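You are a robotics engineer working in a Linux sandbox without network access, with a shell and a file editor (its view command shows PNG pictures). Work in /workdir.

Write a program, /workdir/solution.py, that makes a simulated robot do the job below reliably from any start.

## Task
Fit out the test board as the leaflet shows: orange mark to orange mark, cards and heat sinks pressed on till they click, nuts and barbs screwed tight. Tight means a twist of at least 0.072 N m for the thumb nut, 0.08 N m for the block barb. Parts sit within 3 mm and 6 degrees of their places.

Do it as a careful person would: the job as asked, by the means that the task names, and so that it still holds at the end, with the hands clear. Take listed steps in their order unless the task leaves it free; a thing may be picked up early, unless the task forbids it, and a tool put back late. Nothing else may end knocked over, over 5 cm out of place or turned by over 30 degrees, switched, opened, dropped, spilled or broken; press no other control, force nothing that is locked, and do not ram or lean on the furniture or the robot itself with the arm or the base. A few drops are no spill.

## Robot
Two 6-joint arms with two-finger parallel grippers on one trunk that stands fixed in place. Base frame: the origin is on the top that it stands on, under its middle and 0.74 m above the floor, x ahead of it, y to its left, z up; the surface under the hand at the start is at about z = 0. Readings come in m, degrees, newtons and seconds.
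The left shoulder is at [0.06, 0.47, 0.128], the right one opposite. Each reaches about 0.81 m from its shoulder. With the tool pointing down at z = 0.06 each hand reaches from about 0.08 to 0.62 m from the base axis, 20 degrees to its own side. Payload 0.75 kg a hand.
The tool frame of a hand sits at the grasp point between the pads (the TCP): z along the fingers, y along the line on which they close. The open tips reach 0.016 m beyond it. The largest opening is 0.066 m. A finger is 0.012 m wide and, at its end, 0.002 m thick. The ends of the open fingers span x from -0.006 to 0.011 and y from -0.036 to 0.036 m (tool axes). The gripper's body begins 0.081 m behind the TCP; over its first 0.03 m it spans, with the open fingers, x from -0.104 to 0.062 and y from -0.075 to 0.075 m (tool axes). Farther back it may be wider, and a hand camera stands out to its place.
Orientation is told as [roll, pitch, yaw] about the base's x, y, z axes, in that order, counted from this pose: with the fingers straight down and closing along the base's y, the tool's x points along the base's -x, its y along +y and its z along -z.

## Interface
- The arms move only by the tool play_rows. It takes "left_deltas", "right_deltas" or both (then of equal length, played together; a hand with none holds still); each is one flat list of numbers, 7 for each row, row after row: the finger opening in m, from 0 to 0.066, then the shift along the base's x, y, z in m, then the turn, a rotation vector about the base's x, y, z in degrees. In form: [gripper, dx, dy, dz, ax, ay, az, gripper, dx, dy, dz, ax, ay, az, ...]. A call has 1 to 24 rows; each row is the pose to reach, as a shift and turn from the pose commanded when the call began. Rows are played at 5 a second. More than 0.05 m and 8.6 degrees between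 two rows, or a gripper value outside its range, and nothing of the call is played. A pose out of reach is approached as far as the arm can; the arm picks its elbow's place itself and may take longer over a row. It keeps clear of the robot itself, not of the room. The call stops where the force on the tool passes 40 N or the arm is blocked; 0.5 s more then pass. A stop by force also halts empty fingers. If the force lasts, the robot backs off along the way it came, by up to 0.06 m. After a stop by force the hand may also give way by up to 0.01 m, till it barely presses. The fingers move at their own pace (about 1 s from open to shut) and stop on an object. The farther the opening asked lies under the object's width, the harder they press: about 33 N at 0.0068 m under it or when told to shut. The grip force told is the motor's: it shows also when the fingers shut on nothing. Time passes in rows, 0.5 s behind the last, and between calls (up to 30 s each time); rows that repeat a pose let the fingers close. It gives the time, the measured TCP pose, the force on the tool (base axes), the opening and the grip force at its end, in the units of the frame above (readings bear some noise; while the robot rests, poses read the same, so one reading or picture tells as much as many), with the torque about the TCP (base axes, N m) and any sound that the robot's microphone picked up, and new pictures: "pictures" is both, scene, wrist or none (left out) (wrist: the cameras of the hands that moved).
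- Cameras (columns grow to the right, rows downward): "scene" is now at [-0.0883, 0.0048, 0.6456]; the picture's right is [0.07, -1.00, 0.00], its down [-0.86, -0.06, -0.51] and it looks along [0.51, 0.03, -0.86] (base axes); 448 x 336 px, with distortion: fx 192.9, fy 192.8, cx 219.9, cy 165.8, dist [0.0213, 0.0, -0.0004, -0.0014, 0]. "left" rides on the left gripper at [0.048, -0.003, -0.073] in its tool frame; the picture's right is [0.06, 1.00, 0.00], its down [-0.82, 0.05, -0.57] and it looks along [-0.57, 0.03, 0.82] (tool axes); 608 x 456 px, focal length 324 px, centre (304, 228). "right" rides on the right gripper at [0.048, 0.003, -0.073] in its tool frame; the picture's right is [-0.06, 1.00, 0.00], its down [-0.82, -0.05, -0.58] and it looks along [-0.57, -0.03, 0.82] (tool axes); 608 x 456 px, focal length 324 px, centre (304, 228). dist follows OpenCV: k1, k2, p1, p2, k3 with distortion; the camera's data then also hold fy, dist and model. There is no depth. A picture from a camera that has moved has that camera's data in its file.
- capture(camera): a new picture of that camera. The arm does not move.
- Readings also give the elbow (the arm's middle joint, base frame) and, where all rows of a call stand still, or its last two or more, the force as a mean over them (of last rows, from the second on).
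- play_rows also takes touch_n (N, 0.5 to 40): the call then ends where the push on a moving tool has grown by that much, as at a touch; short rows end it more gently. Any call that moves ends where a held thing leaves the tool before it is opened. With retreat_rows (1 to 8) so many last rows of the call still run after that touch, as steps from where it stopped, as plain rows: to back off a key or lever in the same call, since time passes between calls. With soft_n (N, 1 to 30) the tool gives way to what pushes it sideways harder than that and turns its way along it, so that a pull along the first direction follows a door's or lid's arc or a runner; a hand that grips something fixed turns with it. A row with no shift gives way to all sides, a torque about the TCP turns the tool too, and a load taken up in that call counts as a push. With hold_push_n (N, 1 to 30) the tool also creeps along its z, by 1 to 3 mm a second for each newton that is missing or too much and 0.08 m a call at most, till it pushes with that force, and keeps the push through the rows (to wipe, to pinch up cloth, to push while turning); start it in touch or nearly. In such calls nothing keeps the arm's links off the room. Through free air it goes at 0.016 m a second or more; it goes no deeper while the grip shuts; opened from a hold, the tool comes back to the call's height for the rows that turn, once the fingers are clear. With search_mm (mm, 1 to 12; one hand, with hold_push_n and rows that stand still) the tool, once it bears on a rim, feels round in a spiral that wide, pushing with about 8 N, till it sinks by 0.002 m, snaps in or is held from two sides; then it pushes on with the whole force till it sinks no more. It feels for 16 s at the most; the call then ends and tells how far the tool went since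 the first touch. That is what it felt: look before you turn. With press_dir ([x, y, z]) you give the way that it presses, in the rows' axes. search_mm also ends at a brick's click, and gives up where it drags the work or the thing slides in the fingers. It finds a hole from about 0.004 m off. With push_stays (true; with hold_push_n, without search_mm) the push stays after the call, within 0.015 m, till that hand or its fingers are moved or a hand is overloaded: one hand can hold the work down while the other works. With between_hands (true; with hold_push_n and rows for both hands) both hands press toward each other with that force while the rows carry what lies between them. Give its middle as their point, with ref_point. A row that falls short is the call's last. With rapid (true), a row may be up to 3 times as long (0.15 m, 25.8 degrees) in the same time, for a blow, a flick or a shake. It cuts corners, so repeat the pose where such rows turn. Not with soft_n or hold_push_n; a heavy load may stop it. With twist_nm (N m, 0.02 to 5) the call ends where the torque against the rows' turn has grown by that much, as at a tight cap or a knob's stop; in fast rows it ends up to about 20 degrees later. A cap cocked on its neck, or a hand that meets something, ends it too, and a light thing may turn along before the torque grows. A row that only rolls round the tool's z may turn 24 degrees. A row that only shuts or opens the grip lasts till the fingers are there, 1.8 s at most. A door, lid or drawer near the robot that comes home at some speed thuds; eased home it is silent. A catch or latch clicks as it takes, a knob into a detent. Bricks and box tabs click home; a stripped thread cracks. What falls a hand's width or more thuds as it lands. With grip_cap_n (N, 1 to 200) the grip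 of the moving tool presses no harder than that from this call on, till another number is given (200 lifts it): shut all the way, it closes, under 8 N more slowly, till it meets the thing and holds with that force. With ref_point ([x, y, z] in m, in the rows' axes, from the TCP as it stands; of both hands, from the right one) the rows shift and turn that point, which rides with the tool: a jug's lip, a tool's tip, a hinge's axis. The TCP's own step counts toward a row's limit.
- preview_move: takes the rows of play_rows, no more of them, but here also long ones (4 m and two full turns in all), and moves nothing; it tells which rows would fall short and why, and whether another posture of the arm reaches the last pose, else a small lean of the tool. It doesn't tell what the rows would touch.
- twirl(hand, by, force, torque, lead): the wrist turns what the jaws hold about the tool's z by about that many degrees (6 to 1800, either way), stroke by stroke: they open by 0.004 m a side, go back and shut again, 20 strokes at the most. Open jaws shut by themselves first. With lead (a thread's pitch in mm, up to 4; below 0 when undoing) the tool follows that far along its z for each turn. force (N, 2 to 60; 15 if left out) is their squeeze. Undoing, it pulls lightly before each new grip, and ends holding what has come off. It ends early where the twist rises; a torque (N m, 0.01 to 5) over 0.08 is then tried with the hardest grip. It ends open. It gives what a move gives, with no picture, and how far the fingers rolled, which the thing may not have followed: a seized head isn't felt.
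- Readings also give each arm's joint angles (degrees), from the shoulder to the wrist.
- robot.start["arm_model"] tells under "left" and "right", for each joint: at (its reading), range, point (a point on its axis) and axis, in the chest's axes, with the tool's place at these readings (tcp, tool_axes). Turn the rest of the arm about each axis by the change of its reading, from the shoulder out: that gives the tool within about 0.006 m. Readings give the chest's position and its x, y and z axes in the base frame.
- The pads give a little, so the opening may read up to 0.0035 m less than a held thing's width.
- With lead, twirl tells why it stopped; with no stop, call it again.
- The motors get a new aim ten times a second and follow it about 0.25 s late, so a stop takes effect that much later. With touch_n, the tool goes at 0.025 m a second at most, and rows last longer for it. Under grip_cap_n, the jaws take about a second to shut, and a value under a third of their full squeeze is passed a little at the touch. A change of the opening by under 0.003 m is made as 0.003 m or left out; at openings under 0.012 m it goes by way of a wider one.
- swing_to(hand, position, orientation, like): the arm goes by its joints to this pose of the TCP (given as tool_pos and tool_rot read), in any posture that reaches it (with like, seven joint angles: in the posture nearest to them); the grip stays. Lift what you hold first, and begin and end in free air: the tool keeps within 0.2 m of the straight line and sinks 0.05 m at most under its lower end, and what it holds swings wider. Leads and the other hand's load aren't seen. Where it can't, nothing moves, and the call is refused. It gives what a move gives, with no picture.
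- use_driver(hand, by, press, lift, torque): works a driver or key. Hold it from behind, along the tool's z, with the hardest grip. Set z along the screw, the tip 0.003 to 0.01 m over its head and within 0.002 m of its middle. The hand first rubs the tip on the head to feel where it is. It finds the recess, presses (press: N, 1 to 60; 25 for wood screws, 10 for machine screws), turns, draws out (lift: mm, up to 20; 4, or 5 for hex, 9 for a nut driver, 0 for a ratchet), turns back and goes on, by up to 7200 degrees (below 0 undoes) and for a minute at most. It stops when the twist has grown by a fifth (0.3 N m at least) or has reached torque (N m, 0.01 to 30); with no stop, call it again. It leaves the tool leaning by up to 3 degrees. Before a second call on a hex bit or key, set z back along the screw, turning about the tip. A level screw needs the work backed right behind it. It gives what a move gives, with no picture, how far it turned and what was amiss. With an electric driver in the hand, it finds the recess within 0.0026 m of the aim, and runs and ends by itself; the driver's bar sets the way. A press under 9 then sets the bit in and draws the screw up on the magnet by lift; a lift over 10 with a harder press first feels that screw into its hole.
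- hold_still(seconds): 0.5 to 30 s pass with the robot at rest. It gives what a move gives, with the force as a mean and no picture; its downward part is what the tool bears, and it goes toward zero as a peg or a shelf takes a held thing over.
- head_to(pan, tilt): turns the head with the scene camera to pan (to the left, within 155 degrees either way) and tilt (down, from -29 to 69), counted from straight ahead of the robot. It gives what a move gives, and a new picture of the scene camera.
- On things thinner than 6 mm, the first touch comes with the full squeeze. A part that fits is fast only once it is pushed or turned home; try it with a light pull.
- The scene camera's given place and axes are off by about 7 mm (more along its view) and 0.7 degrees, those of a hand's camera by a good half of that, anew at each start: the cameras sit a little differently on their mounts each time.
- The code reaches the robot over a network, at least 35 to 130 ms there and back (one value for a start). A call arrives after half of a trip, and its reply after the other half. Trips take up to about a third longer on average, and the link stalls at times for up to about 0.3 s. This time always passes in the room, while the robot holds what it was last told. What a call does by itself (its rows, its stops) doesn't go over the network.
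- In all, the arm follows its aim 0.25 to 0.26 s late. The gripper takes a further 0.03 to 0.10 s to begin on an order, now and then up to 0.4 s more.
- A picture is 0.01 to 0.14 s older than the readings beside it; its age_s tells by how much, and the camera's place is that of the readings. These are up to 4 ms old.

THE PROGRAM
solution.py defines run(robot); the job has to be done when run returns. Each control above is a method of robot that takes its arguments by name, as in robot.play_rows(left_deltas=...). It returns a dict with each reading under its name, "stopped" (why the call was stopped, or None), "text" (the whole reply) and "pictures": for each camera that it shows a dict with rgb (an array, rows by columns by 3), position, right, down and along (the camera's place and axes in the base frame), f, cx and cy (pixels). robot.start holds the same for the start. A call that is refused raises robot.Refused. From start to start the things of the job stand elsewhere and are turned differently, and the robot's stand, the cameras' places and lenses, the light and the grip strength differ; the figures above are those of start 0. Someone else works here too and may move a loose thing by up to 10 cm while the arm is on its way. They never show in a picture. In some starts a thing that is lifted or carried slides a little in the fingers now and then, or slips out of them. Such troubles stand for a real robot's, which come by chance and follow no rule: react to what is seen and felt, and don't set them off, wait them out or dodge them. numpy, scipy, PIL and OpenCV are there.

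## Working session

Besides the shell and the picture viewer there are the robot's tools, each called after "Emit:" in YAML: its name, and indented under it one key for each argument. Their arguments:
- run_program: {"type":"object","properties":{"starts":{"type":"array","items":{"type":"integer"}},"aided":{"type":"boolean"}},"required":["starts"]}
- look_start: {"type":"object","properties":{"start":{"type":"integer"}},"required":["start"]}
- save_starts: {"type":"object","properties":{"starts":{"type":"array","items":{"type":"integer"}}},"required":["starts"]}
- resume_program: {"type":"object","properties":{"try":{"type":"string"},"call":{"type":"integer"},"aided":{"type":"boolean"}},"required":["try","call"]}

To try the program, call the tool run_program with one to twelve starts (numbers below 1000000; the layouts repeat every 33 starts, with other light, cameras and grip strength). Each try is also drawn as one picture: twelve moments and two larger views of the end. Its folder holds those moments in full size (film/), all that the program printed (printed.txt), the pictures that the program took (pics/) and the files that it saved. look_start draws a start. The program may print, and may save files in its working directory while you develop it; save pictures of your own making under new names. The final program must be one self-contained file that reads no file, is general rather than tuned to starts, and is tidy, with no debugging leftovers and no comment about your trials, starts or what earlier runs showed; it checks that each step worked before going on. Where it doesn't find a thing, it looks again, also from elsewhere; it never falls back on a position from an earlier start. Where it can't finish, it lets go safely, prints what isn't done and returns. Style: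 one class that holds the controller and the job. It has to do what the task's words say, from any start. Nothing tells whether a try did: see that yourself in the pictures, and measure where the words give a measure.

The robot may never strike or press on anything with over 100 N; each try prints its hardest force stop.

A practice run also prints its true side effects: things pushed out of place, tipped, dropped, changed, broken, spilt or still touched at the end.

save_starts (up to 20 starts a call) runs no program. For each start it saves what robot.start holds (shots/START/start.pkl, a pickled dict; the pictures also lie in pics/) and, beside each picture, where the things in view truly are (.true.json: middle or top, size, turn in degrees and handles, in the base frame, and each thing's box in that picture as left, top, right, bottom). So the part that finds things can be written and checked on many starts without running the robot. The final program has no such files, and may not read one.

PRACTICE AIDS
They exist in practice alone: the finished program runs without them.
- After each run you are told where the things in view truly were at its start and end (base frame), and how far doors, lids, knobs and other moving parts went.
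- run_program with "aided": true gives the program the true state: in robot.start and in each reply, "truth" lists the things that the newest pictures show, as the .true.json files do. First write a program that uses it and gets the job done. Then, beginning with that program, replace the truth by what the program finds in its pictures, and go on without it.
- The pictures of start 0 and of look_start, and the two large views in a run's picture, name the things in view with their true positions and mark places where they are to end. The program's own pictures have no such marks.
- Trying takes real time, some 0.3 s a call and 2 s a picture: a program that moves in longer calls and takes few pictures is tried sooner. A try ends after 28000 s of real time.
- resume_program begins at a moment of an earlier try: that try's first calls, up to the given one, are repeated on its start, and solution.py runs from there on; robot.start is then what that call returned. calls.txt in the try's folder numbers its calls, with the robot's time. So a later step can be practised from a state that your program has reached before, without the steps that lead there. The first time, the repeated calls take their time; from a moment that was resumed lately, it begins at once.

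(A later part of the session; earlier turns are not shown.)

```bash
cd /workdir && cat src/85_fit.py dev/x_base.py dev/ed.py
```

```text
    # -------------------------------------------------------------------------- fitting

    def height_over(self, arm, pose):
        return gap(self.held_pose(arm), pose)[2]

    def insert(self, arm, pose):
        """Lowers the held part onto its studs or into its slot or socket, till it is lodged there.

        The last stretch before the first touch is the shoulder's alone, as one joint strays less than several."""
        kind = arm.load.kind
        leeway = np.r_[0.35, 0.35, 1.3, 1.2 * DEG, 1.2 * DEG, 0.45 / kind.radius if kind.folds else 10 * DEG]
        for attempt in range(8):
            self.slide(arm, raised(pose, kind.entry + 7) @ invert(arm.grip), speed=6, rest=2)
            self.check_grip(arm)
            guess = frame(np.r_[self.random.normal(0, 0.2 * min(attempt, 4), 2), kind.entry]) @ pose
            touch = joints_for(arm, nudged(guess @ invert(arm.grip), -arm.stray))
            dip = -np.eye(6)[1] / jacobian(touch)[2, 1]
            n = self.n
            ok = self.settle(arm, nudged(true_tool(arm, touch - 3 * dip), arm.stray), arm.grip @ frame(kind.foot), leeway)
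            self.note('aimed', arm.load, ok, self.n - n, gap(self.held_pose(arm), pose))
            travel = self.height_over(arm, pose) - kind.entry + 4.5
            self.play(arm, arm.q + np.outer([0.3, 0.6, 0.85, 1, 1], travel * dip), touches=True)
            height = self.height_over(arm, pose)
            self.note('dipped', arm.load, gap(self.held_pose(arm), pose), arm.force)
            if kind.lodged + 1.5 < height < kind.entry - 2:
                self.slide(arm, raised(self.tool(arm), kind.lodged - 3 - height), speed=3, rest=2, touches=True)
                self.note('lowered', arm.load, gap(self.held_pose(arm), pose), arm.force)
            if self.height_over(arm, pose) < kind.lodged + min(0.6 * kind.entry, 1.5 + 0.05 * kind.entry):
                return
            self.slide(arm, raised(self.tool(arm), kind.entry + 3 - self.height_over(arm, pose)), speed=4)
        raise Setback(f'the {kind.name} does not go in')

    def bearing(self, arm, force):
        """The joints' aims at which the tool bears down on what it touches with about that force."""
        return arm.q - force * jacobian(arm.q)[2] / STIFFNESS

    def press(self, arm, limit):
        """Bears down harder and harder, till a click is heard or the force has reached the limit."""
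        lowest = self.tool(arm)[2, 3] - 11
        for force in np.arange(8, 70, 4):
            if self.clicked or arm.force[2] > limit or self.halt or self.tool(arm)[2, 3] < lowest:
                break
            self.play(arm, [self.bearing(arm, force)] * 2, touches=True)
            self.note('press', None, force, arm.force, self.tool(arm)[2, 3] - lowest - 11, self.clicked)
        self.relax(arm)

    def press_on_top(self, arm, part):
        """Presses a lodged part home with the shut fingertips."""
        spot = carry(part.pose, np.array([np.r_[part.kind.foot[:2] / 2, part.kind.half[2]]]))[0]
        tool = frame(spot, self.tool(arm)[:3, :3]) @ frame((-PAD_MIDDLE, 0, -TIP))
        self.set_fingers(arm, 0)
        self.slide(arm, raised(tool, 15), raised(tool, 6), speed=10, rest=2)
        self.look(arm)
        self.settle(arm, raised(tool, 5), frame(TIP * Z), np.r_[0.7, 0.7, 2, [3 * DEG] * 3])
        self.slide(arm, raised(tool, -3), speed=3, rest=2, touches=True)
        self.press(arm, 34)
        self.slide(arm, raised(self.tool(arm), STAND_OFF), speed=10, rest=2)

    def roll(self, arm, goal, pace, push=0, **options):
        """Turns the last joint to the goal at that pace (degrees a row). Tells whether it got there."""
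        rows = np.tile(self.bearing(arm, push), (int(abs(goal - arm.q[5]) / (pace * DEG)) + 1, 1))
        rows[:, 5] = np.linspace(arm.q[5], goal, len(rows) + 1)[1:]
        return self.play(arm, rows, touches=push > 0, **options)

    def regrip(self, arm, pose, squeeze):
        """Opens the fingers, rolls the hand back and shuts it again on a round part that stands at the pose."""
        kind = arm.load.kind
        self.play(arm, [arm.q], kind.width[arm.grasp] + 8)
        self.roll(arm, -STROKE, 22)
        tool = facing(-Z, self.tool(arm)[:3, 1], (pose @ kind.grasps[arm.grasp])[:3, 3])
        self.note('regrip', arm.load, gap(self.tool(arm), tool))
        self.settle(arm, tool, frame(10 * Z), np.r_[1.3, 1.3, 1.6, 2 * DEG, 2 * DEG, 10 * DEG], 5)
        self.shut(arm, squeeze)
        if not self.holds(arm):
            raise Setback(f'the {kind.name} has come off')

    def screw(self, arm, pose):
        """Screws the lodged part down, lightly and stroke by stroke, then firmly and slowly. Tells whether it is tight."""
        kind, height = arm.load.kind, arm.load.kind.lodged
        self.shut(arm, 12)
        while height > -3.5 * kind.pitch:
            start = arm.q[5]
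            free = self.roll(arm, STROKE, 22, 3 * (height > kind.lodged - 1.5 * kind.pitch), twist_nm=0.06)
            height -= kind.pitch * max(arm.q[5] - start, 1) / (2 * np.pi)
            self.note('stroke', arm.load, free, (arm.q[5] - start) / DEG, height, arm.torque, arm.force, arm.width)
            if not free:
                self.regrip(arm, raised(pose, np.clip(height, 0, None)), 200)
                start = arm.q[5]
                tight = not self.roll(arm, arm.q[5] + 70 * DEG, 3, twist_nm=1.6 * kind.torque)
                self.note('tighten', arm.load, tight, (arm.q[5] - start) / DEG, arm.torque, arm.force, arm.width)
                if tight:
                    return True
            self.regrip(arm, raised(pose, max(height, 0)), 12)
        return False

    def sits(self, part, pose, arms):
        """Tells from new pictures whether the part sits at the pose."""
        kind, sights = part.kind, self.sights_of(part, self.look_closely(part, arms))
        fits = [fit_edges(sights, raised(pose, height), doubt_of((1, 1, 2), 3 if kind.folds else 1), reaches=(6, 3, 2, 2))
                for height in np.arange(0, min(kind.entry, 7) + 1, 2)]
        seen, _, share = max(fits, key=lambda fit: fit[2])
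        misses = carry(seen, kind.model.corners) - carry(pose, kind.model.corners)
        proud = misses[:, 2].max() if kind.folds else misses[:, 2].mean()
        part.pose = seen if share > 0.25 else part.pose
        self.note('verified', part, gap(seen, pose), share, 'proud', proud)
        return share > 0.25 and length(misses[:, :2].mean(0)) < 2.5 and proud < min(0.6 * kind.entry, 2.5)

    def fit(self, arm, seat, pose):
        """Fits the held part at that seat, and notes it as seated if the sound, the twist and the pictures agree."""
        part, kind = arm.load, arm.load.kind
        self.travel(arm, joints_for(arm, raised(pose, kind.entry + 25) @ invert(arm.grip)))
        self.clicked = False
        self.insert(arm, pose)
        if kind.way == 'press':
            self.press(arm, 22)
        tight = kind.way == 'screw' and self.screw(arm, pose)
        self.let_go(arm)
        part.pose = raised(pose, 0 if self.clicked or tight else kind.lodged)
        if kind.way == 'press' and not self.clicked:
            self.press_on_top(arm, part)
        if not (self.sits(part, pose, [arm, self.other(arm)]) and (kind.way == 'lay' or tight or self.clicked)):
            raise Setback(f'the {kind.name} is not home')
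        part.seat = seat

    # -------------------------------------------------------------------------- the order of work

    def start_up(self):
        """Finds the board, the arms' errors, the leaflet and the parts."""
        self.find_board()
        views = []
        for arm in self.nearest_arms(np.zeros(2)):
            self.furnish(75, 30)
            views += self.calibrate(arm)
        views = [self.place_view(view) for view in views]
        self.find_leaflet(views)
        self.take_stock(views, TABLE, True)

    def advance(self, part, aside=False):
        """Takes a part to its seat, or to a stop on the table. Tells whether there was a way to take it."""
        plan = self.plan(part, False, aside) if self.holder(part) else self.pick_up(part, aside)
        for _ in range(4 if plan else 0):
            if self.holder(part):
                self.move_on(self.holder(part), plan)
        return plan is not None

    def on_board(self, part):
        points = carry(part.pose, part.kind.outline)
        return touching(points * (1, 1, 0) + 10 * Z, -2, [(PCB, UPRIGHT)]).any()

    def next_part(self, kind):
        """The part to deal with next: one in hand, one in trouble, one that lies on the board, or the handiest."""
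        def rank(part):
            ease = self.choose_grasp(part, self.plan(part, False))[0] if part.kind is kind else 0
            return not self.holder(part), part.failures % 4 == 0, not self.on_board(part), ease

        return min((part for part in self.loose_parts()
                    if part.kind is kind or self.holder(part) or self.on_board(part) and part.failures < 3), key=rank)

    def make_room(self, part):
        """Sets the nearest loose neighbour of a part aside."""
        own = cKDTree(carry(part.pose, part.kind.outline))
        gaps = [(own.query(carry(other.pose, other.kind.outline))[0].min(), other)
                for other in self.loose_parts() if other is not part]
        for distance, other in sorted(gaps, key=lambda entry: entry[0]):
            if distance < 70 and self.advance(other, True):
                return
        raise Setback(f'no grasp gets the {part.kind.name} fitted')

    def recover(self):
        """After a setback: notes a part that has been lost, and gets the hands clear of what is around them."""
        for arm in self.arms:
            self.relax(arm)
            if arm.load is not None and not self.holds(arm):
                part, pose, arm.load = arm.load, self.held_pose(arm), None
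                part.pose = dropped(part.kind, pose[None], self.ground(part))[0]
            if not self.is_free(arm, arm.q[None], 2, alone=True)[0]:
                tool = self.tool(arm)
                goal = backed(tool, STAND_OFF) if arm.load is None else raised(tool, 30)
                self.follow(arm, self.straight_way(arm, tool, goal), 8, rest=2)

    def add(self, kind):
        """Fits one more part of that kind."""
        wanted = len(self.free_seats(kind)) - 1
        for _ in range(14):
            if self.missing(kind) and len(self.free_arms()) == 2:
                self.search(kind)
            part = self.next_part(kind)
            try:
                awkward = self.holder(part) is not None and part.failures % 2 == 0
                if not self.advance(part, part.kind is not kind or awkward):
                    self.make_room(part)
            except Setback as setback:
                print(f'Trying again: {setback}.')
                part.failures += 1
                self.recover()
            if len(self.free_seats(kind)) == wanted:
                return
        raise Setback(f'the {kind.name} does not get fitted')

    def stand_down(self):
        """Puts down what the hands still hold, and takes them clear of the board."""
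        for arm in self.arms:
            for _ in range(3):
                try:
                    if arm.load is not None:
                        self.advance(arm.load, True)
                except Setback:
                    self.recover()
        for arm in self.arms:
            self.park(arm)

    def run(self):
        try:
            self.start_up()
            for kind in KINDS:
                while self.free_seats(kind):
                    self.add(kind)
        except Setback as setback:
            left = ', '.join(f'{len(self.free_seats(kind))} x {kind.name}' for kind in KINDS if self.free_seats(kind))
            print(f'Stopped: {setback}. Not done: {left}.')
        if self.fixed is not None:
            self.stand_down()


def run(robot):
    Job(robot).run()
import sys,time,pickle,os,traceback,re; sys.path.insert(0,'/workdir/dev')
from job import *
np.set_printoptions(precision=2,suppress=True,linewidth=190)
KIND={k.name:k for k in KINDS}
def plain(bodies):
    names={id(m):n for n,m in dict(F1=FINGERS[1],F0=FINGERS[-1],PALM=PALM,FORE=FORE,UPPER=UPPER).items()}; names.update({id(k.model):k.name for k in KINDS})
    return [(names[id(m)],T) for m,T in bodies]
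def fmt(x):
    if isinstance(x,np.ndarray) and x.shape==(6,): return '[%.1f %.1f %.1f | %.1f %.1f %.1f]'%(*x[:3],*x[3:]/DEG)
    if isinstance(x,np.ndarray): return str(x.round(1))
    return '%.2f'%x if isinstance(x,(float,np.floating)) else str(x)
class Logged(Job):
    def __init__(s,robot):
        sys.stdout=open('out.txt','w',buffering=1); os.makedirs('w',exist_ok=True)
        s.n=0; s.tag=''; s.things={}; s.moves=[]; s.views=[]; s.t0=time.time(); s.reply=robot.start; super().__init__(robot); s.heed(robot.start)
        s.start_no=int(re.search(r'start(\d+)',os.getcwd()).group(1))
    def heed(s,r):
        s.truth=r.get('truth') or []
        for t in s.truth:
            c=np.array(t['centre'])*1000
            for k in list(s.things):
                if k[0]==t['name'] and length(c-k[1:])<5: del s.things[k]
            s.things[(t['name'],*c)]=t
    def shift(s): return np.r_[np.round((s.base[:2,3]-(-303,-25))/50)*50+(-303,-25),0]
    def true_near(s,part,place=None):
        place=part.pose[:3,3] if place is None else place
        c=[(np.array(t['centre'])*1000+s.shift(),t) for t in s.truth if t['name']==part.kind.name]
        if not c: return ''
        p,t=min(c,key=lambda c:length(c[0]-place)); return 'true %s yaw %s tilt %s'%(p.round(),t.get('yaw'),t.get('tilt'))
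    def note(s,what,part,*a):
        print('%4d'%s.n,what,*[fmt(x) for x in a], ('%s at %s up %s %s'%(part.kind.name,part.pose[:3,3].round(1),part.pose[2,:3].round(2),s.true_near(part))) if what in('examined','verified','doubtful','not found') else '', ' '.join('%.2f'%f.value for f in getattr(part,'fits',[])) if what in('examined','doubtful','not found') else '')
    def call(s,control,**a):
        r=super().call(control,**a); s.n+=1; s.heed(r); s.reply=r
        extra=[l for l in r['text'].split('\n') if l and not l.startswith(('t:','left_','right_','chest','head pan','left joints','right joints','truth','stops so far'))]
        if control not in('capture','head_to') and extra: print('    ',s.n,control,'|'.join(extra)[:420],'| stopped:' if r.get('stopped') else '',r.get('stopped') or '')
        return r
    def play(s,arm,rows,opening=None,touches=False,**o):
        q0,l0=arm.q,arm.aim; ok=super().play(arm,rows,opening,touches,**o); s.moves.append((s.n,arm.name,q0,l0,np.array(rows),arm.q,arm.aim,np.r_[arm.force,arm.torque],ok,{**o,'touches':touches})); return ok
    def shoot(s,cam):
        v=super().shoot(cam); v.n=s.n; cv2.imwrite('w/%03d.png'%s.n,v.rgb[:,:,::-1]); return v
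    def place_view(s,v):
        v=super().place_view(v); a=v.arm
        if not hasattr(v,'tag'): v.tag,v.truth=s.tag,s.truth
        pickle.dump(dict(n=v.n,tag=v.tag,arm=a.name,q=v.q,pose=v.pose,tool=v.tool,width=v.width,f=v.f,fix=v.fix,truth=v.truth,blockers=plain(v.blockers),cover=plain(v.cover),
            mount=mount_frame(a),load=a.load and (a.load.kind.name,a.grasp,a.grip),parts=[(p.kind.name,p.pose,p.seat) for p in s.parts]),open('w/%03d.pkl'%v.n,'wb'))
        return v
    def save(s,name='state.pkl'):
        ix=lambda p:None if p is None else [i for i,q in enumerate(s.parts) if q is p][0]
        pickle.dump(dict(n=s.n,arms=[{**vars(a),'load':ix(a.load)} for a in s.arms],base=s.base,moves=s.moves if name=='state.pkl' else [],things=s.things,leaflet=s.leaflet,blanks=[(k.name,p) for k,p in s.blanks],
            parts=[{**{k:v for k,v in vars(p).items() if k not in('views','fits')},'kind':p.kind.name} for p in s.parts]),open(name,'wb'))
        print('saved',name,s.n,'calls',round(time.time()-s.t0),'s real',round(time.process_time(),1),'s cpu, t',s.now())
    def now(s): return s.reply.get('t') or s.reply.get('time') or (re.search(r't: ([\d.]+)',s.reply.get('text','')) or [0,None])[1]
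    def mark(s): s.save('w/at%d.pk'%s.n)
    def restore(s,name):
        st=pickle.load(open(name,'rb')); s.parts=[Record(**{**p,'kind':KIND[p['kind']]}) for p in st['parts']]
        s.arms=[Record(**{**a,'load':None if a['load'] is None else s.parts[a['load']]}) for a in st['arms']]
        s.base,s.leaflet,s.n=st['base'],st['leaflet'],st['n']; s.blanks=[(KIND[k],p) for k,p in st['blanks']]; s.furnish(); s.read(s.robot.start)
    def quick(s):
        import glob
        for d in sorted(glob.glob('/workdir/runs/*_start%d'%s.start_no))[::-1]:
            f=sorted(glob.glob(d+'/w/at*.pk'),key=lambda f:int(f.split('at')[-1][:-3]))
            if f and int(d.split('/')[-1][:3])>=22 and int(f[0].split('at')[-1][:-3])>60:
                s.restore(f[0]); s.n=0; print('quick from',f[0])
                for a in s.arms: s.anchor(a); s.follow(a,s.arc_way(a.q,s.parking(a,0)),50); a.stray=np.zeros(6)
                for p in s.parts:
                    if p.kind is SPRING and p.pose[2,2]<0: p.pose=p.pose@UPSIDE_DOWN
                return True
        return False
    def fit(s,arm,seat,pose): s.mark(); return super().fit(arm,seat,pose)
    def add(s,kind): print('=====',kind.name,'t',s.now()); s.mark(); return super().add(kind)
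    def hand_over(s,arm,*a): print('     hand over from',arm.name); return super().hand_over(arm,*a)
    def search(s,kind): print('     search',kind.name,s.missed_at.round()); return super().search(kind)
    def take(s,arm,part,grasp):
        T=part.pose@part.kind.grasps[grasp]; print('     take',part.kind.name,arm.name,grasp,'lean %.0f'%np.degrees(np.arccos(np.clip(-T[2,2],-1,1))),'w',part.kind.width[grasp],'fits',part.kind.fits[grasp]); return super().take(arm,part,grasp)
    def job(s,todo=None,fresh=True):
        try:
            if fresh=='quick' and s.quick(): pass
            elif fresh: s.start_up(); print('missing',[(k.name,s.missing(k)) for k in KINDS if s.missing(k)],'t',s.reply.get('t'))
            for kind in ([KINDS[k] for k in todo] if todo else [k for k in KINDS for _ in s.free_seats(k)]):
                try: s.add(kind)
                except Setback as e:
                    print('GAVE UP',e); s.stand_down()
                    if kind.name in('water block','mounting spring'): break
            s.stand_down(); print('LEFT',[(k.name,len(s.free_seats(k))) for k in KINDS if s.free_seats(k)])
        except Exception: print(traceback.format_exc())
        finally: s.save()
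import re,glob
def sub(old,new,count=1):
    hits=[f for f in glob.glob('/workdir/src/*.py') if old in open(f).read()]
    assert len(hits)==1,(len(hits),old[:80]); s=open(hits[0]).read(); assert s.count(old)==count,(s.count(old),old[:80]); open(hits[0],'w').write(s.replace(old,new))
def put(name,new):
    """replaces a whole def (method or function) by new text"""
    hits=[]
    for f in glob.glob('/workdir/src/*.py'):
        s=open(f).read(); m=re.search(r'^( *)def %s\(.*?(?=\n\n+\1(?:def |# -----|class |[A-Z_]+(?:, [A-Z_]+)* = |# )|\n\n\ndef |\n*\Z)'%name,s,re.S|re.M)
        if m and len(m.group(1))==len(new.lstrip('\n'))-len(new.lstrip()): hits.append((f,s,m))
    assert len(hits)==1,(name,len(hits)); f,s,m=hits[0]; open(f,'w').write(s[:m.start()]+new.strip('\n')+s[m.end():])
```

```bash
cd /workdir && cat src/24_parts.py src/70_find.py
```

```text
# ------------------------------------------------------------------------------------ the parts

UPRIGHT, UPSIDE_DOWN = np.eye(4), about(Y, np.pi)
ON_SIDE, ON_OTHER_SIDE = about(Y, np.pi / 2), about(Y, -np.pi / 2)
LEANS = (30, 38, 45, 52, 60, 90)


def jaws(spot, across, width, depth, leans=(0,), inward=-Z, fits=0, cost=0.0, off=PAD_MIDDLE):
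    """Grasps that close across a spot of a part, with the tips reaching that deep beyond it.

    The hand comes from inward, leaning about the closing line by each of the leans (degrees), to either side
    and with its camera on either side. A grasp that leans by no more than fits serves for fitting the part."""
    return [Record(tool=facing(about(unit(across), lean * DEG)[:3, :3] @ inward, flip * np.asarray(across), spot)
                   @ frame((-off, 0, depth - TIP)), width=width, fits=abs(lean) <= fits, cost=cost + abs(lean) / 90)
            for lean in {sign * lean for lean in leans for sign in (1, -1)} for flip in (1, -1)]


def spun(grasps):
    """The grasps at each twelfth of a half turn about a round part's axis."""
    return [Record(**{**vars(grasp), 'tool': about(Z, k * np.pi / 12) @ grasp.tool})
            for grasp in grasps for k in range(12)]


def kind(name, pieces, grasps, seats, rests, way, entry, lodged=0.0, folds=2, leans=(), homes=(), squeeze=200,
         rounds=4, **traits):
    """A kind of part, described as it sits on the board with its foot at the origin; its frame lies at its middle.

    entry, lodged: how high over its seat it is at the first touch, and when it waits to be pressed or screwed home.
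    folds: how often it looks alike in a turn about z (0: round). homes: its places in a rack.
    rounds: how many stretches of a spiral it may be led along to find its way in."""
    corners = np.vstack([piece.corners for piece in pieces])
    middle = frame((corners.min(0) + corners.max(0)) / 2)
    model = build(placed(invert(middle), pieces), float(np.clip(length(np.ptp(corners, axis=0)) / 40, 1, 3)))
    grasps = [grasp for grasp in grasps if not touching(
        carry(invert(middle) @ grasp.tool, hand_points(grasp.width + 2)[0]), -0.3, [(model, UPRIGHT)]).any()]
    columns = {key: np.array([getattr(grasp, key) for grasp in grasps]) for key in ('tool', 'width', 'fits', 'cost')}
    bulk = frame(model.skin[:, :3].mean(0))
    return Record(name=name, model=model, seats=frame(np.array(seats, float)) @ middle, rests=np.array(rests), way=way,
                  entry=entry, lodged=lodged, folds=folds, leans=leans, squeeze=squeeze, rounds=rounds, foot=-middle[:3, 3],
                  half=model.corners.max(0), radius=length(model.corners).max(), outline=outline_points(model, 9),
                  twins=bulk @ turn(np.pi * np.eye(3)) @ invert(bulk),
                  homes=(frame(np.reshape(homes, (-1, 1, 3))) @ about(Z, [0, np.pi])).reshape(-1, 4, 4),
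                  grasps=invert(middle) @ columns.pop('tool'), **columns, **traits)


def heat_sink(name, width, long, height, fins, colour, seat):
    ears = [piece for y in (-1, 1) for piece in ring(11, 4.6, (0, 2.7), (0, y * (long / 2 + 5)), colour)]
    pieces = [box(width, long, (0, 2.8), colour), *ears, *[
        box((x - 0.75, x + 0.75), long, (2, height), colour) for x in np.linspace(-1, 1, fins) * (width - 1.5) / 2]]
    grasps = jaws((0, 0, height / 2), X, width, height / 2 - 3, (0, 15, 30), fits=30)
    grasps += jaws((0, 0, height / 2), X, width, 4, (45, 135, 180), fits=-1, cost=1)
    if long < 60:
        grasps += jaws((0, 0, height / 2 + 2), Y, long, 3.5, (0, *LEANS), fits=-1, cost=0.5)
    grasps += [grasp for x in (-1, 1) for grasp in jaws((0, 0, height / 2), Z, height, 4, (0, 30), x * X, -1, 2)]
    return kind(name, pieces, grasps, [seat], [UPRIGHT, ON_SIDE, UPSIDE_DOWN], 'press', 7, 1.7)


def processor():
    pieces = [box(45, 37.5, (0, 1.1), 'green'), box(38.5, 32.2, (0.5, 4.1), 'grey'),
              mark([(-18.5, 15.4, 4.1), (-5.8, 15.4, 4.1), (-18.5, 2.7, 4.1)], Z, 'orange')]
    grasps = jaws((0, 0, 4.1), Y, 32.2, 2.1) + jaws((0, 0, 4.1), X, 38.5, 2.1, cost=0.1)
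    return kind('processor', pieces, grasps, [(0, 0, 17.8)], [UPRIGHT, UPSIDE_DOWN], 'lay', 2, folds=1, squeeze=20,
                rounds=2, leans=turn(14 * DEG * np.array([X, -X, Y, -Y])))


def water_block():
    pieces = [rounded_box(52.2, 70.4, (5, 20), 3, 'grey'), box(52, 70, (0, 5.1), 'orange'),
              patch(42, 8, 20.9, colour='blue')]
    for y in (-22, 22):
        pieces += ring(20.7, 11.4, (19, 27.6), (0, y))[:2]
    for x, y in STUDS:
        pieces += ring(14, 5.1, (4.9, 7.5), (x, y), 'grey')
        pieces += placed(about(Z, np.arctan2(y, x)), [box((20, 54), 9.2, (4.9, 7.5), 'grey')])
    grasps = jaws((0, 0, 13), X, 52.2, 7, (0, 15, 30), fits=30) + jaws((0, 0, 10), X, 52.2, 4, (180,), cost=1)
    return kind('water block', pieces, grasps, [(0, 0, 21.9)], [UPRIGHT, UPSIDE_DOWN], 'lay', 26.8)


def round_grasps(width, height, level, depth, fits):
    """Along the axis, centred for twirling; aslant or crosswise for standing the part up; by its ends for carrying it."""
    by_ends = [grasp for x in (-1, 1) for grasp in jaws((0, 0, height / 2), Z, height, 3.5, (0, 25), x * X, -1, 2)]
    return by_ends + spun(jaws((0, 0, level), Y, width, depth, (0,), off=0)
                          + jaws((0, 0, level), Y, width, 3.5, (20, *LEANS, 135, 180), fits=fits, cost=0.5))


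def spring():
    pieces = [*ring(12, 5, (16.8, 18), colour='grey')[:2], *ring(12, 5, (0, 1.2), colour='grey')[::2],
              drum(10.3, (0.5, 17.5), colour='grey')]
    return kind('mounting spring', pieces, round_grasps(12, 18, 9, 5, 20), [(x, y, 29.4) for x, y in STUDS],
                [UPRIGHT, ON_SIDE], 'lay', 24.2, folds=0)


def thumb_nut():
    pieces = [*ring(17.6, 4.8, (5, 16), colour='grey')[:2], *ring(11.6, 4.8, (0, 5.1), colour='grey')[::2]]
    return kind('thumb nut', pieces, round_grasps(17.6, 16, 10.5, 7.5, 0), [(x, y, 46.7) for x, y in STUDS],
                [UPRIGHT, ON_SIDE, UPSIDE_DOWN], 'screw', 7, 4.1, folds=0, pitch=0.7, torque=0.072)


def barb():
    pieces = [drum(12.4, (0, 5.5), colour='gold'), drum(19.6, (4.7, 15.9), colour='gold'),
              drum(11.5, (15, 20.8), colour='gold'), mark(circle(9.1, 29), Z), mark(circle(9.5, 0), -Z),
              *[solid(np.vstack([circle(13.3, low), circle(10.9, high)]), 'gold') for low, high in ((19.8, 24.2), (24, 29))]]
    return kind('block barb', pieces, round_grasps(19.6, 29, 10.2, 3.5, 0), [(0, y, 46) for y in (22, -22)],
                [UPRIGHT, ON_SIDE], 'screw', 3.5, 3, folds=0, rounds=0, pitch=1.3, torque=0.08)


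def memory_stick():
    pieces = [box((-46, 63), 6.6, (7, 36), 'grey'), box((-63, -46.1), 6.8, (7, 36), 'orange'),
              box(133.4, 1.3, (0, 31), 'dark'), *[patch((x - 0.8, x + 0.8), 6.6, 36) for x in np.linspace(-36, 53, 10)]]
    grasps = [grasp for x in (0, -20, 20) for grasp in jaws((x, 0, 28), Y, 6.8, 7, (0, 15, 30), fits=30, cost=abs(x) / 15)]
    grasps += [grasp for x in (-52, 52) for grasp in jaws((x, 0, 27), Y, 6.8, 6, (0, 25, 50, 90), fits=-1, cost=0.5)]
    grasps += [grasp for x in (-40, 0, 40) for y in (-1, 1) for grasp in jaws((x, 0, 18), Z, 36, 2, (0,), y * Y, -1, 1)]
    return kind('memory stick', pieces, grasps, [(0, y, 16.8) for y in MEMORY_ROWS],
                [about(X, np.pi / 2), about(X, -np.pi / 2)], 'press', 13, 4.2, folds=1,
                homes=[(-8, y, 22) for y in RACK_ROWS])


def graphics_card():
    face = frame((0, 0, 39.3), np.array([Y, -Z, -X]).T)
    fans = [mark(circle(size, 15.7, (y, 0)), Z, colour) for y in (-34, 34) for size, colour in ((42, 'dark'), (14, None))]
    pieces = [box(1.6, 150, (13.9, 64), 'dark'), box(1.6, 85, (7.9, 14.4), 'dark'), box(1.6, 85, (0, 8), 'gold'),
              *placed(face, [rounded_box(141.6, 49.2, (0.7, 15.7), 2, 'red'), *fans])]
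    grasps = [grasp for y in (0, -20, 20)
              for grasp in jaws((-7.45, y, 54), X, 16.5, 9, (0, 15, 30), fits=30, cost=abs(y) / 15)]
    grasps += [grasp for y in (-55, 55) for grasp in jaws((-7.45, y, 50), X, 16.5, 9, (0, 45, 90), fits=-1, cost=1)]
    grasps += [grasp for y in (-1, 1) for x in (-1, 1) for aslant in (-0.15, 0, 0.3, 0.6)
               for grasp in jaws((-7.45, 56 * y, 39), Z, 50, 5, (0,), unit((x, -aslant * y, 0)), -1, 1 + abs(aslant))]
    return kind('graphics card', pieces, grasps, [(134, 10, 16)], [ON_OTHER_SIDE, ON_SIDE], 'press', 13.7, 3, folds=1,
                homes=[(125, 260, 36)], leans=about(Y, np.radians([-60, -30, 0, 30, 60, -120, 120])))


# In the leaflet's order.
KINDS = [processor(), heat_sink('long heat sink', 22, 70, 13, 6, 'grey', (92, 45, 16.5)),
         heat_sink('square heat sink', 32, 32, 15, 9, 'gold', (92, -48, 16.5)),
         heat_sink('narrow heat sink', 14, 48, 20, 4, 'blue', (-68, 0, 16.5)),
         water_block(), spring(), thumb_nut(), barb(), memory_stick(), graphics_card()]
SPRING = KINDS[5]
SMALL_KINDS = [kind for kind in KINDS if not kind.folds]
LARGE_KINDS = [KINDS[k] for k in (9, 4, 8, 3, 2, 1, 0)]


def rivals_of(kind):
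    """The kinds that may be taken for this one from afar."""
    return [kind] if kind.folds else SMALL_KINDS


def at_home(kind, poses):
    """At which of the poses the part stands in a groove of its rack."""
    return (length(poses[:, None, :3, 3] - kind.homes[:, :3, 3]) < 6).any(1) & (poses[:, 2, 2] > 0.985)


def spins_of(kind):
    """The turns about its z axis that leave a part as it was."""
    count = kind.folds or 24
    return about(Z, np.arange(count) * 2 * np.pi / count)


def levelled(kind, pose):
    """The pose, with a round part's y axis level; and that set straight on its nearest rest."""
    if not kind.folds:
        pose = facing(pose[:3, 2], np.cross(Z, pose[:3, 2]) + 0.3 * Y * (abs(pose[2, 2]) > 0.98), pose[:3, 3])
        pose = pose @ about(Z, np.pi * (pose[2, 0] > 0.5))
    ups = np.vstack([kind.rests[:, 2, :3], -kind.rests[:, 2, :3], Z]) @ pose[:3, :3].T
    up = ups[np.argmax(ups[:, 2])]
    return pose, nudged(pose, np.r_[0, 0, 0, unit(np.cross(up, Z)) * np.arccos(min(up[2], 1))])

    # -------------------------------------------------------------------------- finding the parts

    def find_leaflet(self, views):
        def score(poses, fine):
            return likeness(LEAFLET, poses, views, fine)[0]

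        seeds = grid(np.arange(300, 345, 5), np.arange(-80, 105, 5), np.radians([-4, -2, 0, 2, 4]))
        poses = frame(seeds * (1, 1, 0)) @ about(Z, seeds[:, 2])
        poses, values = climb(score, poses[np.argsort(-score(poses, 0))[:8]], (3, 3, 0, 0, 0, DEG), self.random)
        if values[0] > 0.3:
            self.leaflet = poses[0]

    def ground(self, ignored=None):
        """The height map of what a part can lie on."""
        heights = np.zeros(MAP_SHAPE, np.int16)
        for model, T in self.furniture() + self.resting(ignored):
            heap(heights, model, T)
        return heights

    def candidates(self, kind, views, poses, count, known=(), sharp=False):
        """The best fits to the pictures that grow out of the poses and the known ones, best first."""
        def score(poses, fine):
            edges, tints = likeness(kind.model, poses, views, fine or sharp)
            return edges + 0.5 * tints + 0.25 * at_home(kind, poses)

        poses = poses[poses[:, 2, 3] < 70]
        poses = np.vstack([distinct(kind, poses, score(poses, 0), count), np.reshape(known, (-1, 4, 4))])
        if not len(poses):
            return []
        sway = min(8 / kind.radius, 0.25)
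        poses = climb(score, poses, (2.5, 2.5, 1.5, sway / 2, sway / 2, sway), self.random, 4)[0]
        poses = np.vstack([poses[:count], poses[0] @ kind.twins])
        poses, values = climb(score, poses, (1.5, 1.5, 1.5, sway / 2, sway / 2, sway / 2), self.random, 5)
        return [Record(kind=kind, pose=pose, score=value, seat=None, failures=0) for pose, value in zip(poses, values)]

    def missing(self, kind):
        return max(len(kind.seats) - sum(part.kind is kind for part in self.parts), 0)

    def loose_parts(self):
        return [part for part in self.parts if part.seat is None]

    def unexplained(self, views, bare_board=True, ignored=None):
        """Copies of the views with all that is known masked. bare_board: nothing loose is expected on the board."""
        fixtures, others = self.furniture()[:2], self.furniture()[2:]
        bodies = self.resting(ignored) + [(PCB, UPRIGHT)] * bare_board
        return [masked(masked(view, others, rim=8), bodies, fixtures) for view in views]

    def is_new(self, part, blanks):
        """Whether a candidate is neither a known part nor one of the blanks, which have proved to be none."""
        taken = [T[:3, 3] for _, T in self.resting()] + [place for kind, place in blanks if kind is part.kind]
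        return not (touching(carry(part.pose, part.kind.outline), -1.5, self.resting()).any()
                    or (length(np.reshape(taken, (-1, 3)) - part.pose[:3, 3]) < 11).any())

    def identify(self, views, region, bare_board):
        """Adds the missing parts that the pictures show in the region. Gives the candidates that need a closer look."""
        ground, views, doubtful = self.ground(), self.unexplained(views, bare_board), []
        for kind in filter(self.missing, LARGE_KINDS):
            poses = dropped(kind, poses_on_edges(kind, views, region), ground, True)
            for part in self.candidates(kind, views, poses, 8 + len(kind.homes), kind.homes):
                if part.score > 0.4 and self.missing(kind) and self.is_new(part, self.blanks):
                    if part.score < 0.68:
                        doubtful.append(part)
                        break
                    self.parts.append(part)
                    views = [masked(view, [(kind.model, part.pose)]) for view in views]
        if doubtful or not any(map(self.missing, SMALL_KINDS)):
            return doubtful
        views, found = [masked(view, [(RACK, UPRIGHT)] * bare_board) for view in views], []
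        for place, strength in list(zip(*knots_in(views, region)))[:10 + 2 * sum(map(self.missing, SMALL_KINDS))]:
            near = [view for view in views if unhidden(view, np.r_[place, 10][None], ())[0]]
            rivals = [part for kind in SMALL_KINDS for part in self.candidates(
                kind, near, dropped(kind, poses_around(kind, place, 0.75 * kind.radius), ground), 3)[:1]]
            if len(rivals) > 1:
                second, best = sorted(rivals, key=lambda part: part.score)[-2:]
                sure = best.score > max(0.68, second.score + 0.06) and strength > 0.68
                found.append((best.score + strength + 0.3 * bool(self.missing(best.kind)), sure, best))
        for _, sure, part in sorted(found, key=lambda entry: -entry[0]):
            if self.is_new(part, self.blanks):
                (self.parts if sure and self.missing(part.kind) else doubtful).append(part)
        return doubtful[:2 * sum(map(self.missing, SMALL_KINDS))]

    def look_closely(self, part, arms, near=None):
        """Two pictures of a part from near by and from different sides, by the first of the arms that gets them."""
        spot, views, heights = part.pose[:3, 3], [], self.heights(part)[0]
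        for arm in arms:
            q = self.camera_at(arm, spot, 0.6, np.array([125, 175]) + part.kind.radius, 900, 150)
            q = q[within_range(arm, q, 2 * DEG) & self.is_free(arm, q, 3, 66, alone=True)]
            rays = (true_tool(arm, q) @ mount_frame(arm))[:, :3, 3] - spot
            line = spot + rays * np.linspace(0.08, 0.9, 30)[:, None, None]
            costs = (np.abs(q - (arm.q if near is None else near)).max(1) + 2 * (1 - unit(rays)[:, 2]) + length(rays) / 100
                     + 0.5 * np.minimum((line[..., 2] < height_at(heights, line)).sum(0), 6))
            for _ in range(min(len(q), 5)):
                best = np.argmin(costs)
                views += filter(None, [self.visit(arm, q[best])])
                if len(views) > 1:
                    return views
                costs += 8 * np.maximum(0.6 - length(unit(rays) - unit(rays[best])), 0)
        return views

    def nearest_arms(self, place):
        return sorted(self.free_arms(), key=lambda arm: length(arm.shoulder[:2, 3] - place[:2]))

    def sights_of(self, part, views):
        """The part in each picture, with all that may hide it."""
        bodies = [(model, T) for model, T in self.resting(part)
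                  if length(T[:3, 3] - part.pose[:3, 3]) < 60 + part.kind.radius + length(model.corners).max()]
        return [(part.kind.model, view, view.blockers + bodies + self.furniture()[:2]) for view in views]

    def best_fit(self, part, kind, views):
        """The exact pose at which a part of that kind, near the part's noted place, best suits close pictures."""
        place, rest, ground = part.pose[:2, 3], self.unexplained(views, False, part), self.ground(part)
        sights = [(kind.model, *sight[1:]) for sight in self.sights_of(part, views)]

        def fitted(start, doubt, bonus, reaches=(6, 3, 2, 2)):
            pose, _, share = fit_edges(sights, start, doubt, reaches=reaches)
            edges, tints = likeness(kind.model, pose[None], rest, 1)
            return Record(kind=kind, seen=pose, share=share, doubt=doubt, bonus=bonus, edges=edges[0], tints=tints[0],
                          value=share + 0.5 * edges[0] + 0.25 * (tints[0] + at_home(kind, pose[None])[0]) + bonus)

        poses = poses_on_edges(kind, rest, place + [[-24], [24]], 6000) if kind.folds else poses_around(kind, place, 18)
        homes = kind.homes[length(kind.homes[:, :2, 3] - place) < 15]
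        found = self.candidates(kind, rest, dropped(kind, poses, ground, kind.folds > 0), 8, [part.pose, *homes], not kind.folds)
        fits = []
        for option in [option for option in found if option.score > found[0].score - 0.15]:
            free, straight = levelled(kind, option.pose)
            fits.append(fitted(dropped(kind, straight[None], ground)[0], doubt_of((2, 2, 0.5), (0.5, 0.5, 5)), 0.04))
            if np.ptp(height_at(ground, carry(free, grid(*np.linspace(-1.1, 1.1, 25) * kind.half[:, None])))) > 2:
                fits.append(fitted(free, doubt_of(2, 200 / kind.radius), 0))
        best = max(fits, key=lambda fit: fit.value, default=None)
        if best is None:
            return Record(value=0, share=0)
        across = best.seen[:3, np.argsort(np.abs(best.seen[2, :3]))[:2]].T
        fits += [fitted(frame(step * way) @ best.seen, best.doubt, best.bonus, (2, 2, 2))
                 for way in across for step in (-4, -2.7, -1.5, 1.5, 2.7, 4) if kind.folds]
        best = max(fits, key=lambda fit: fit.value)
        if kind is SPRING and best.seen[2, 2] < 0:
            best.seen = best.seen @ UPSIDE_DOWN
        best.pose = dropped(kind, best.seen[None], ground)[0]
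        if abs(best.pose[2, 3] - best.seen[2, 3]) > 2 or not best.bonus:
            best.pose = best.seen
        return best

    def locate(self, part, views):
        """Notes a part's exact pose, and for a small one its kind, from close pictures. Tells whether it is there."""
        fits = [self.best_fit(part, kind, views) for kind in rivals_of(part.kind)]
        best = max(fits, key=lambda fit: fit.value)
        part.fits = fits
        if best.share < 0.25 or best.value < 0.7:
            return False
        part.kind, part.pose, part.seen, part.share = best.kind, best.pose, best.seen, best.share
        return True

    def examine(self, part, arms, near=None):
        """Takes new pictures of a part and locates it in them. Tells whether it is still there."""
        return self.locate(part, self.look_closely(part, arms, near))

    def take_stock(self, views, region, bare_board):
        """Looks over the region, and closer where in doubt, till no part is missing or no candidate is left."""
        for attempt in range(6):
            self.furnish(75 if self.missing(LARGE_KINDS[0]) else 32)
            if attempt == 0:
                self.survey(views, region, 2)
            doubtful = self.identify(views, region, bare_board)
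            self.furnish(75 if self.missing(LARGE_KINDS[0]) else 32)
            for part in doubtful:
                place, rivals = part.pose[:3, 3], rivals_of(part.kind)
                if any(map(self.missing, rivals)) and self.is_new(part, self.blanks):
                    real = self.examine(part, self.nearest_arms(place)) and self.is_new(part, [])
                    self.note('doubtful', part, real)
                    self.parts += [part] * real
                    self.blanks += [(kind, place) for kind in rivals if not real]
            if not (doubtful and any(map(self.missing, KINDS))):
                break
        self.furnish()

    def search(self, kind):
        """Looks for a missing part: around the place where one was last missed, then all over the table."""
        around = np.clip(self.missed_at[:2] + [[-135], [135]], *TABLE)
        for attempt, (region, bare_board) in enumerate(((around, False), (TABLE, True), (TABLE, False))):
            self.blanks *= attempt < 2
            for arm in self.arms:
                self.park(arm)
            self.take_stock([], region, bare_board)
            if not self.missing(kind):
                return
        raise Setback(f'a {kind.name} is not to be found')
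```

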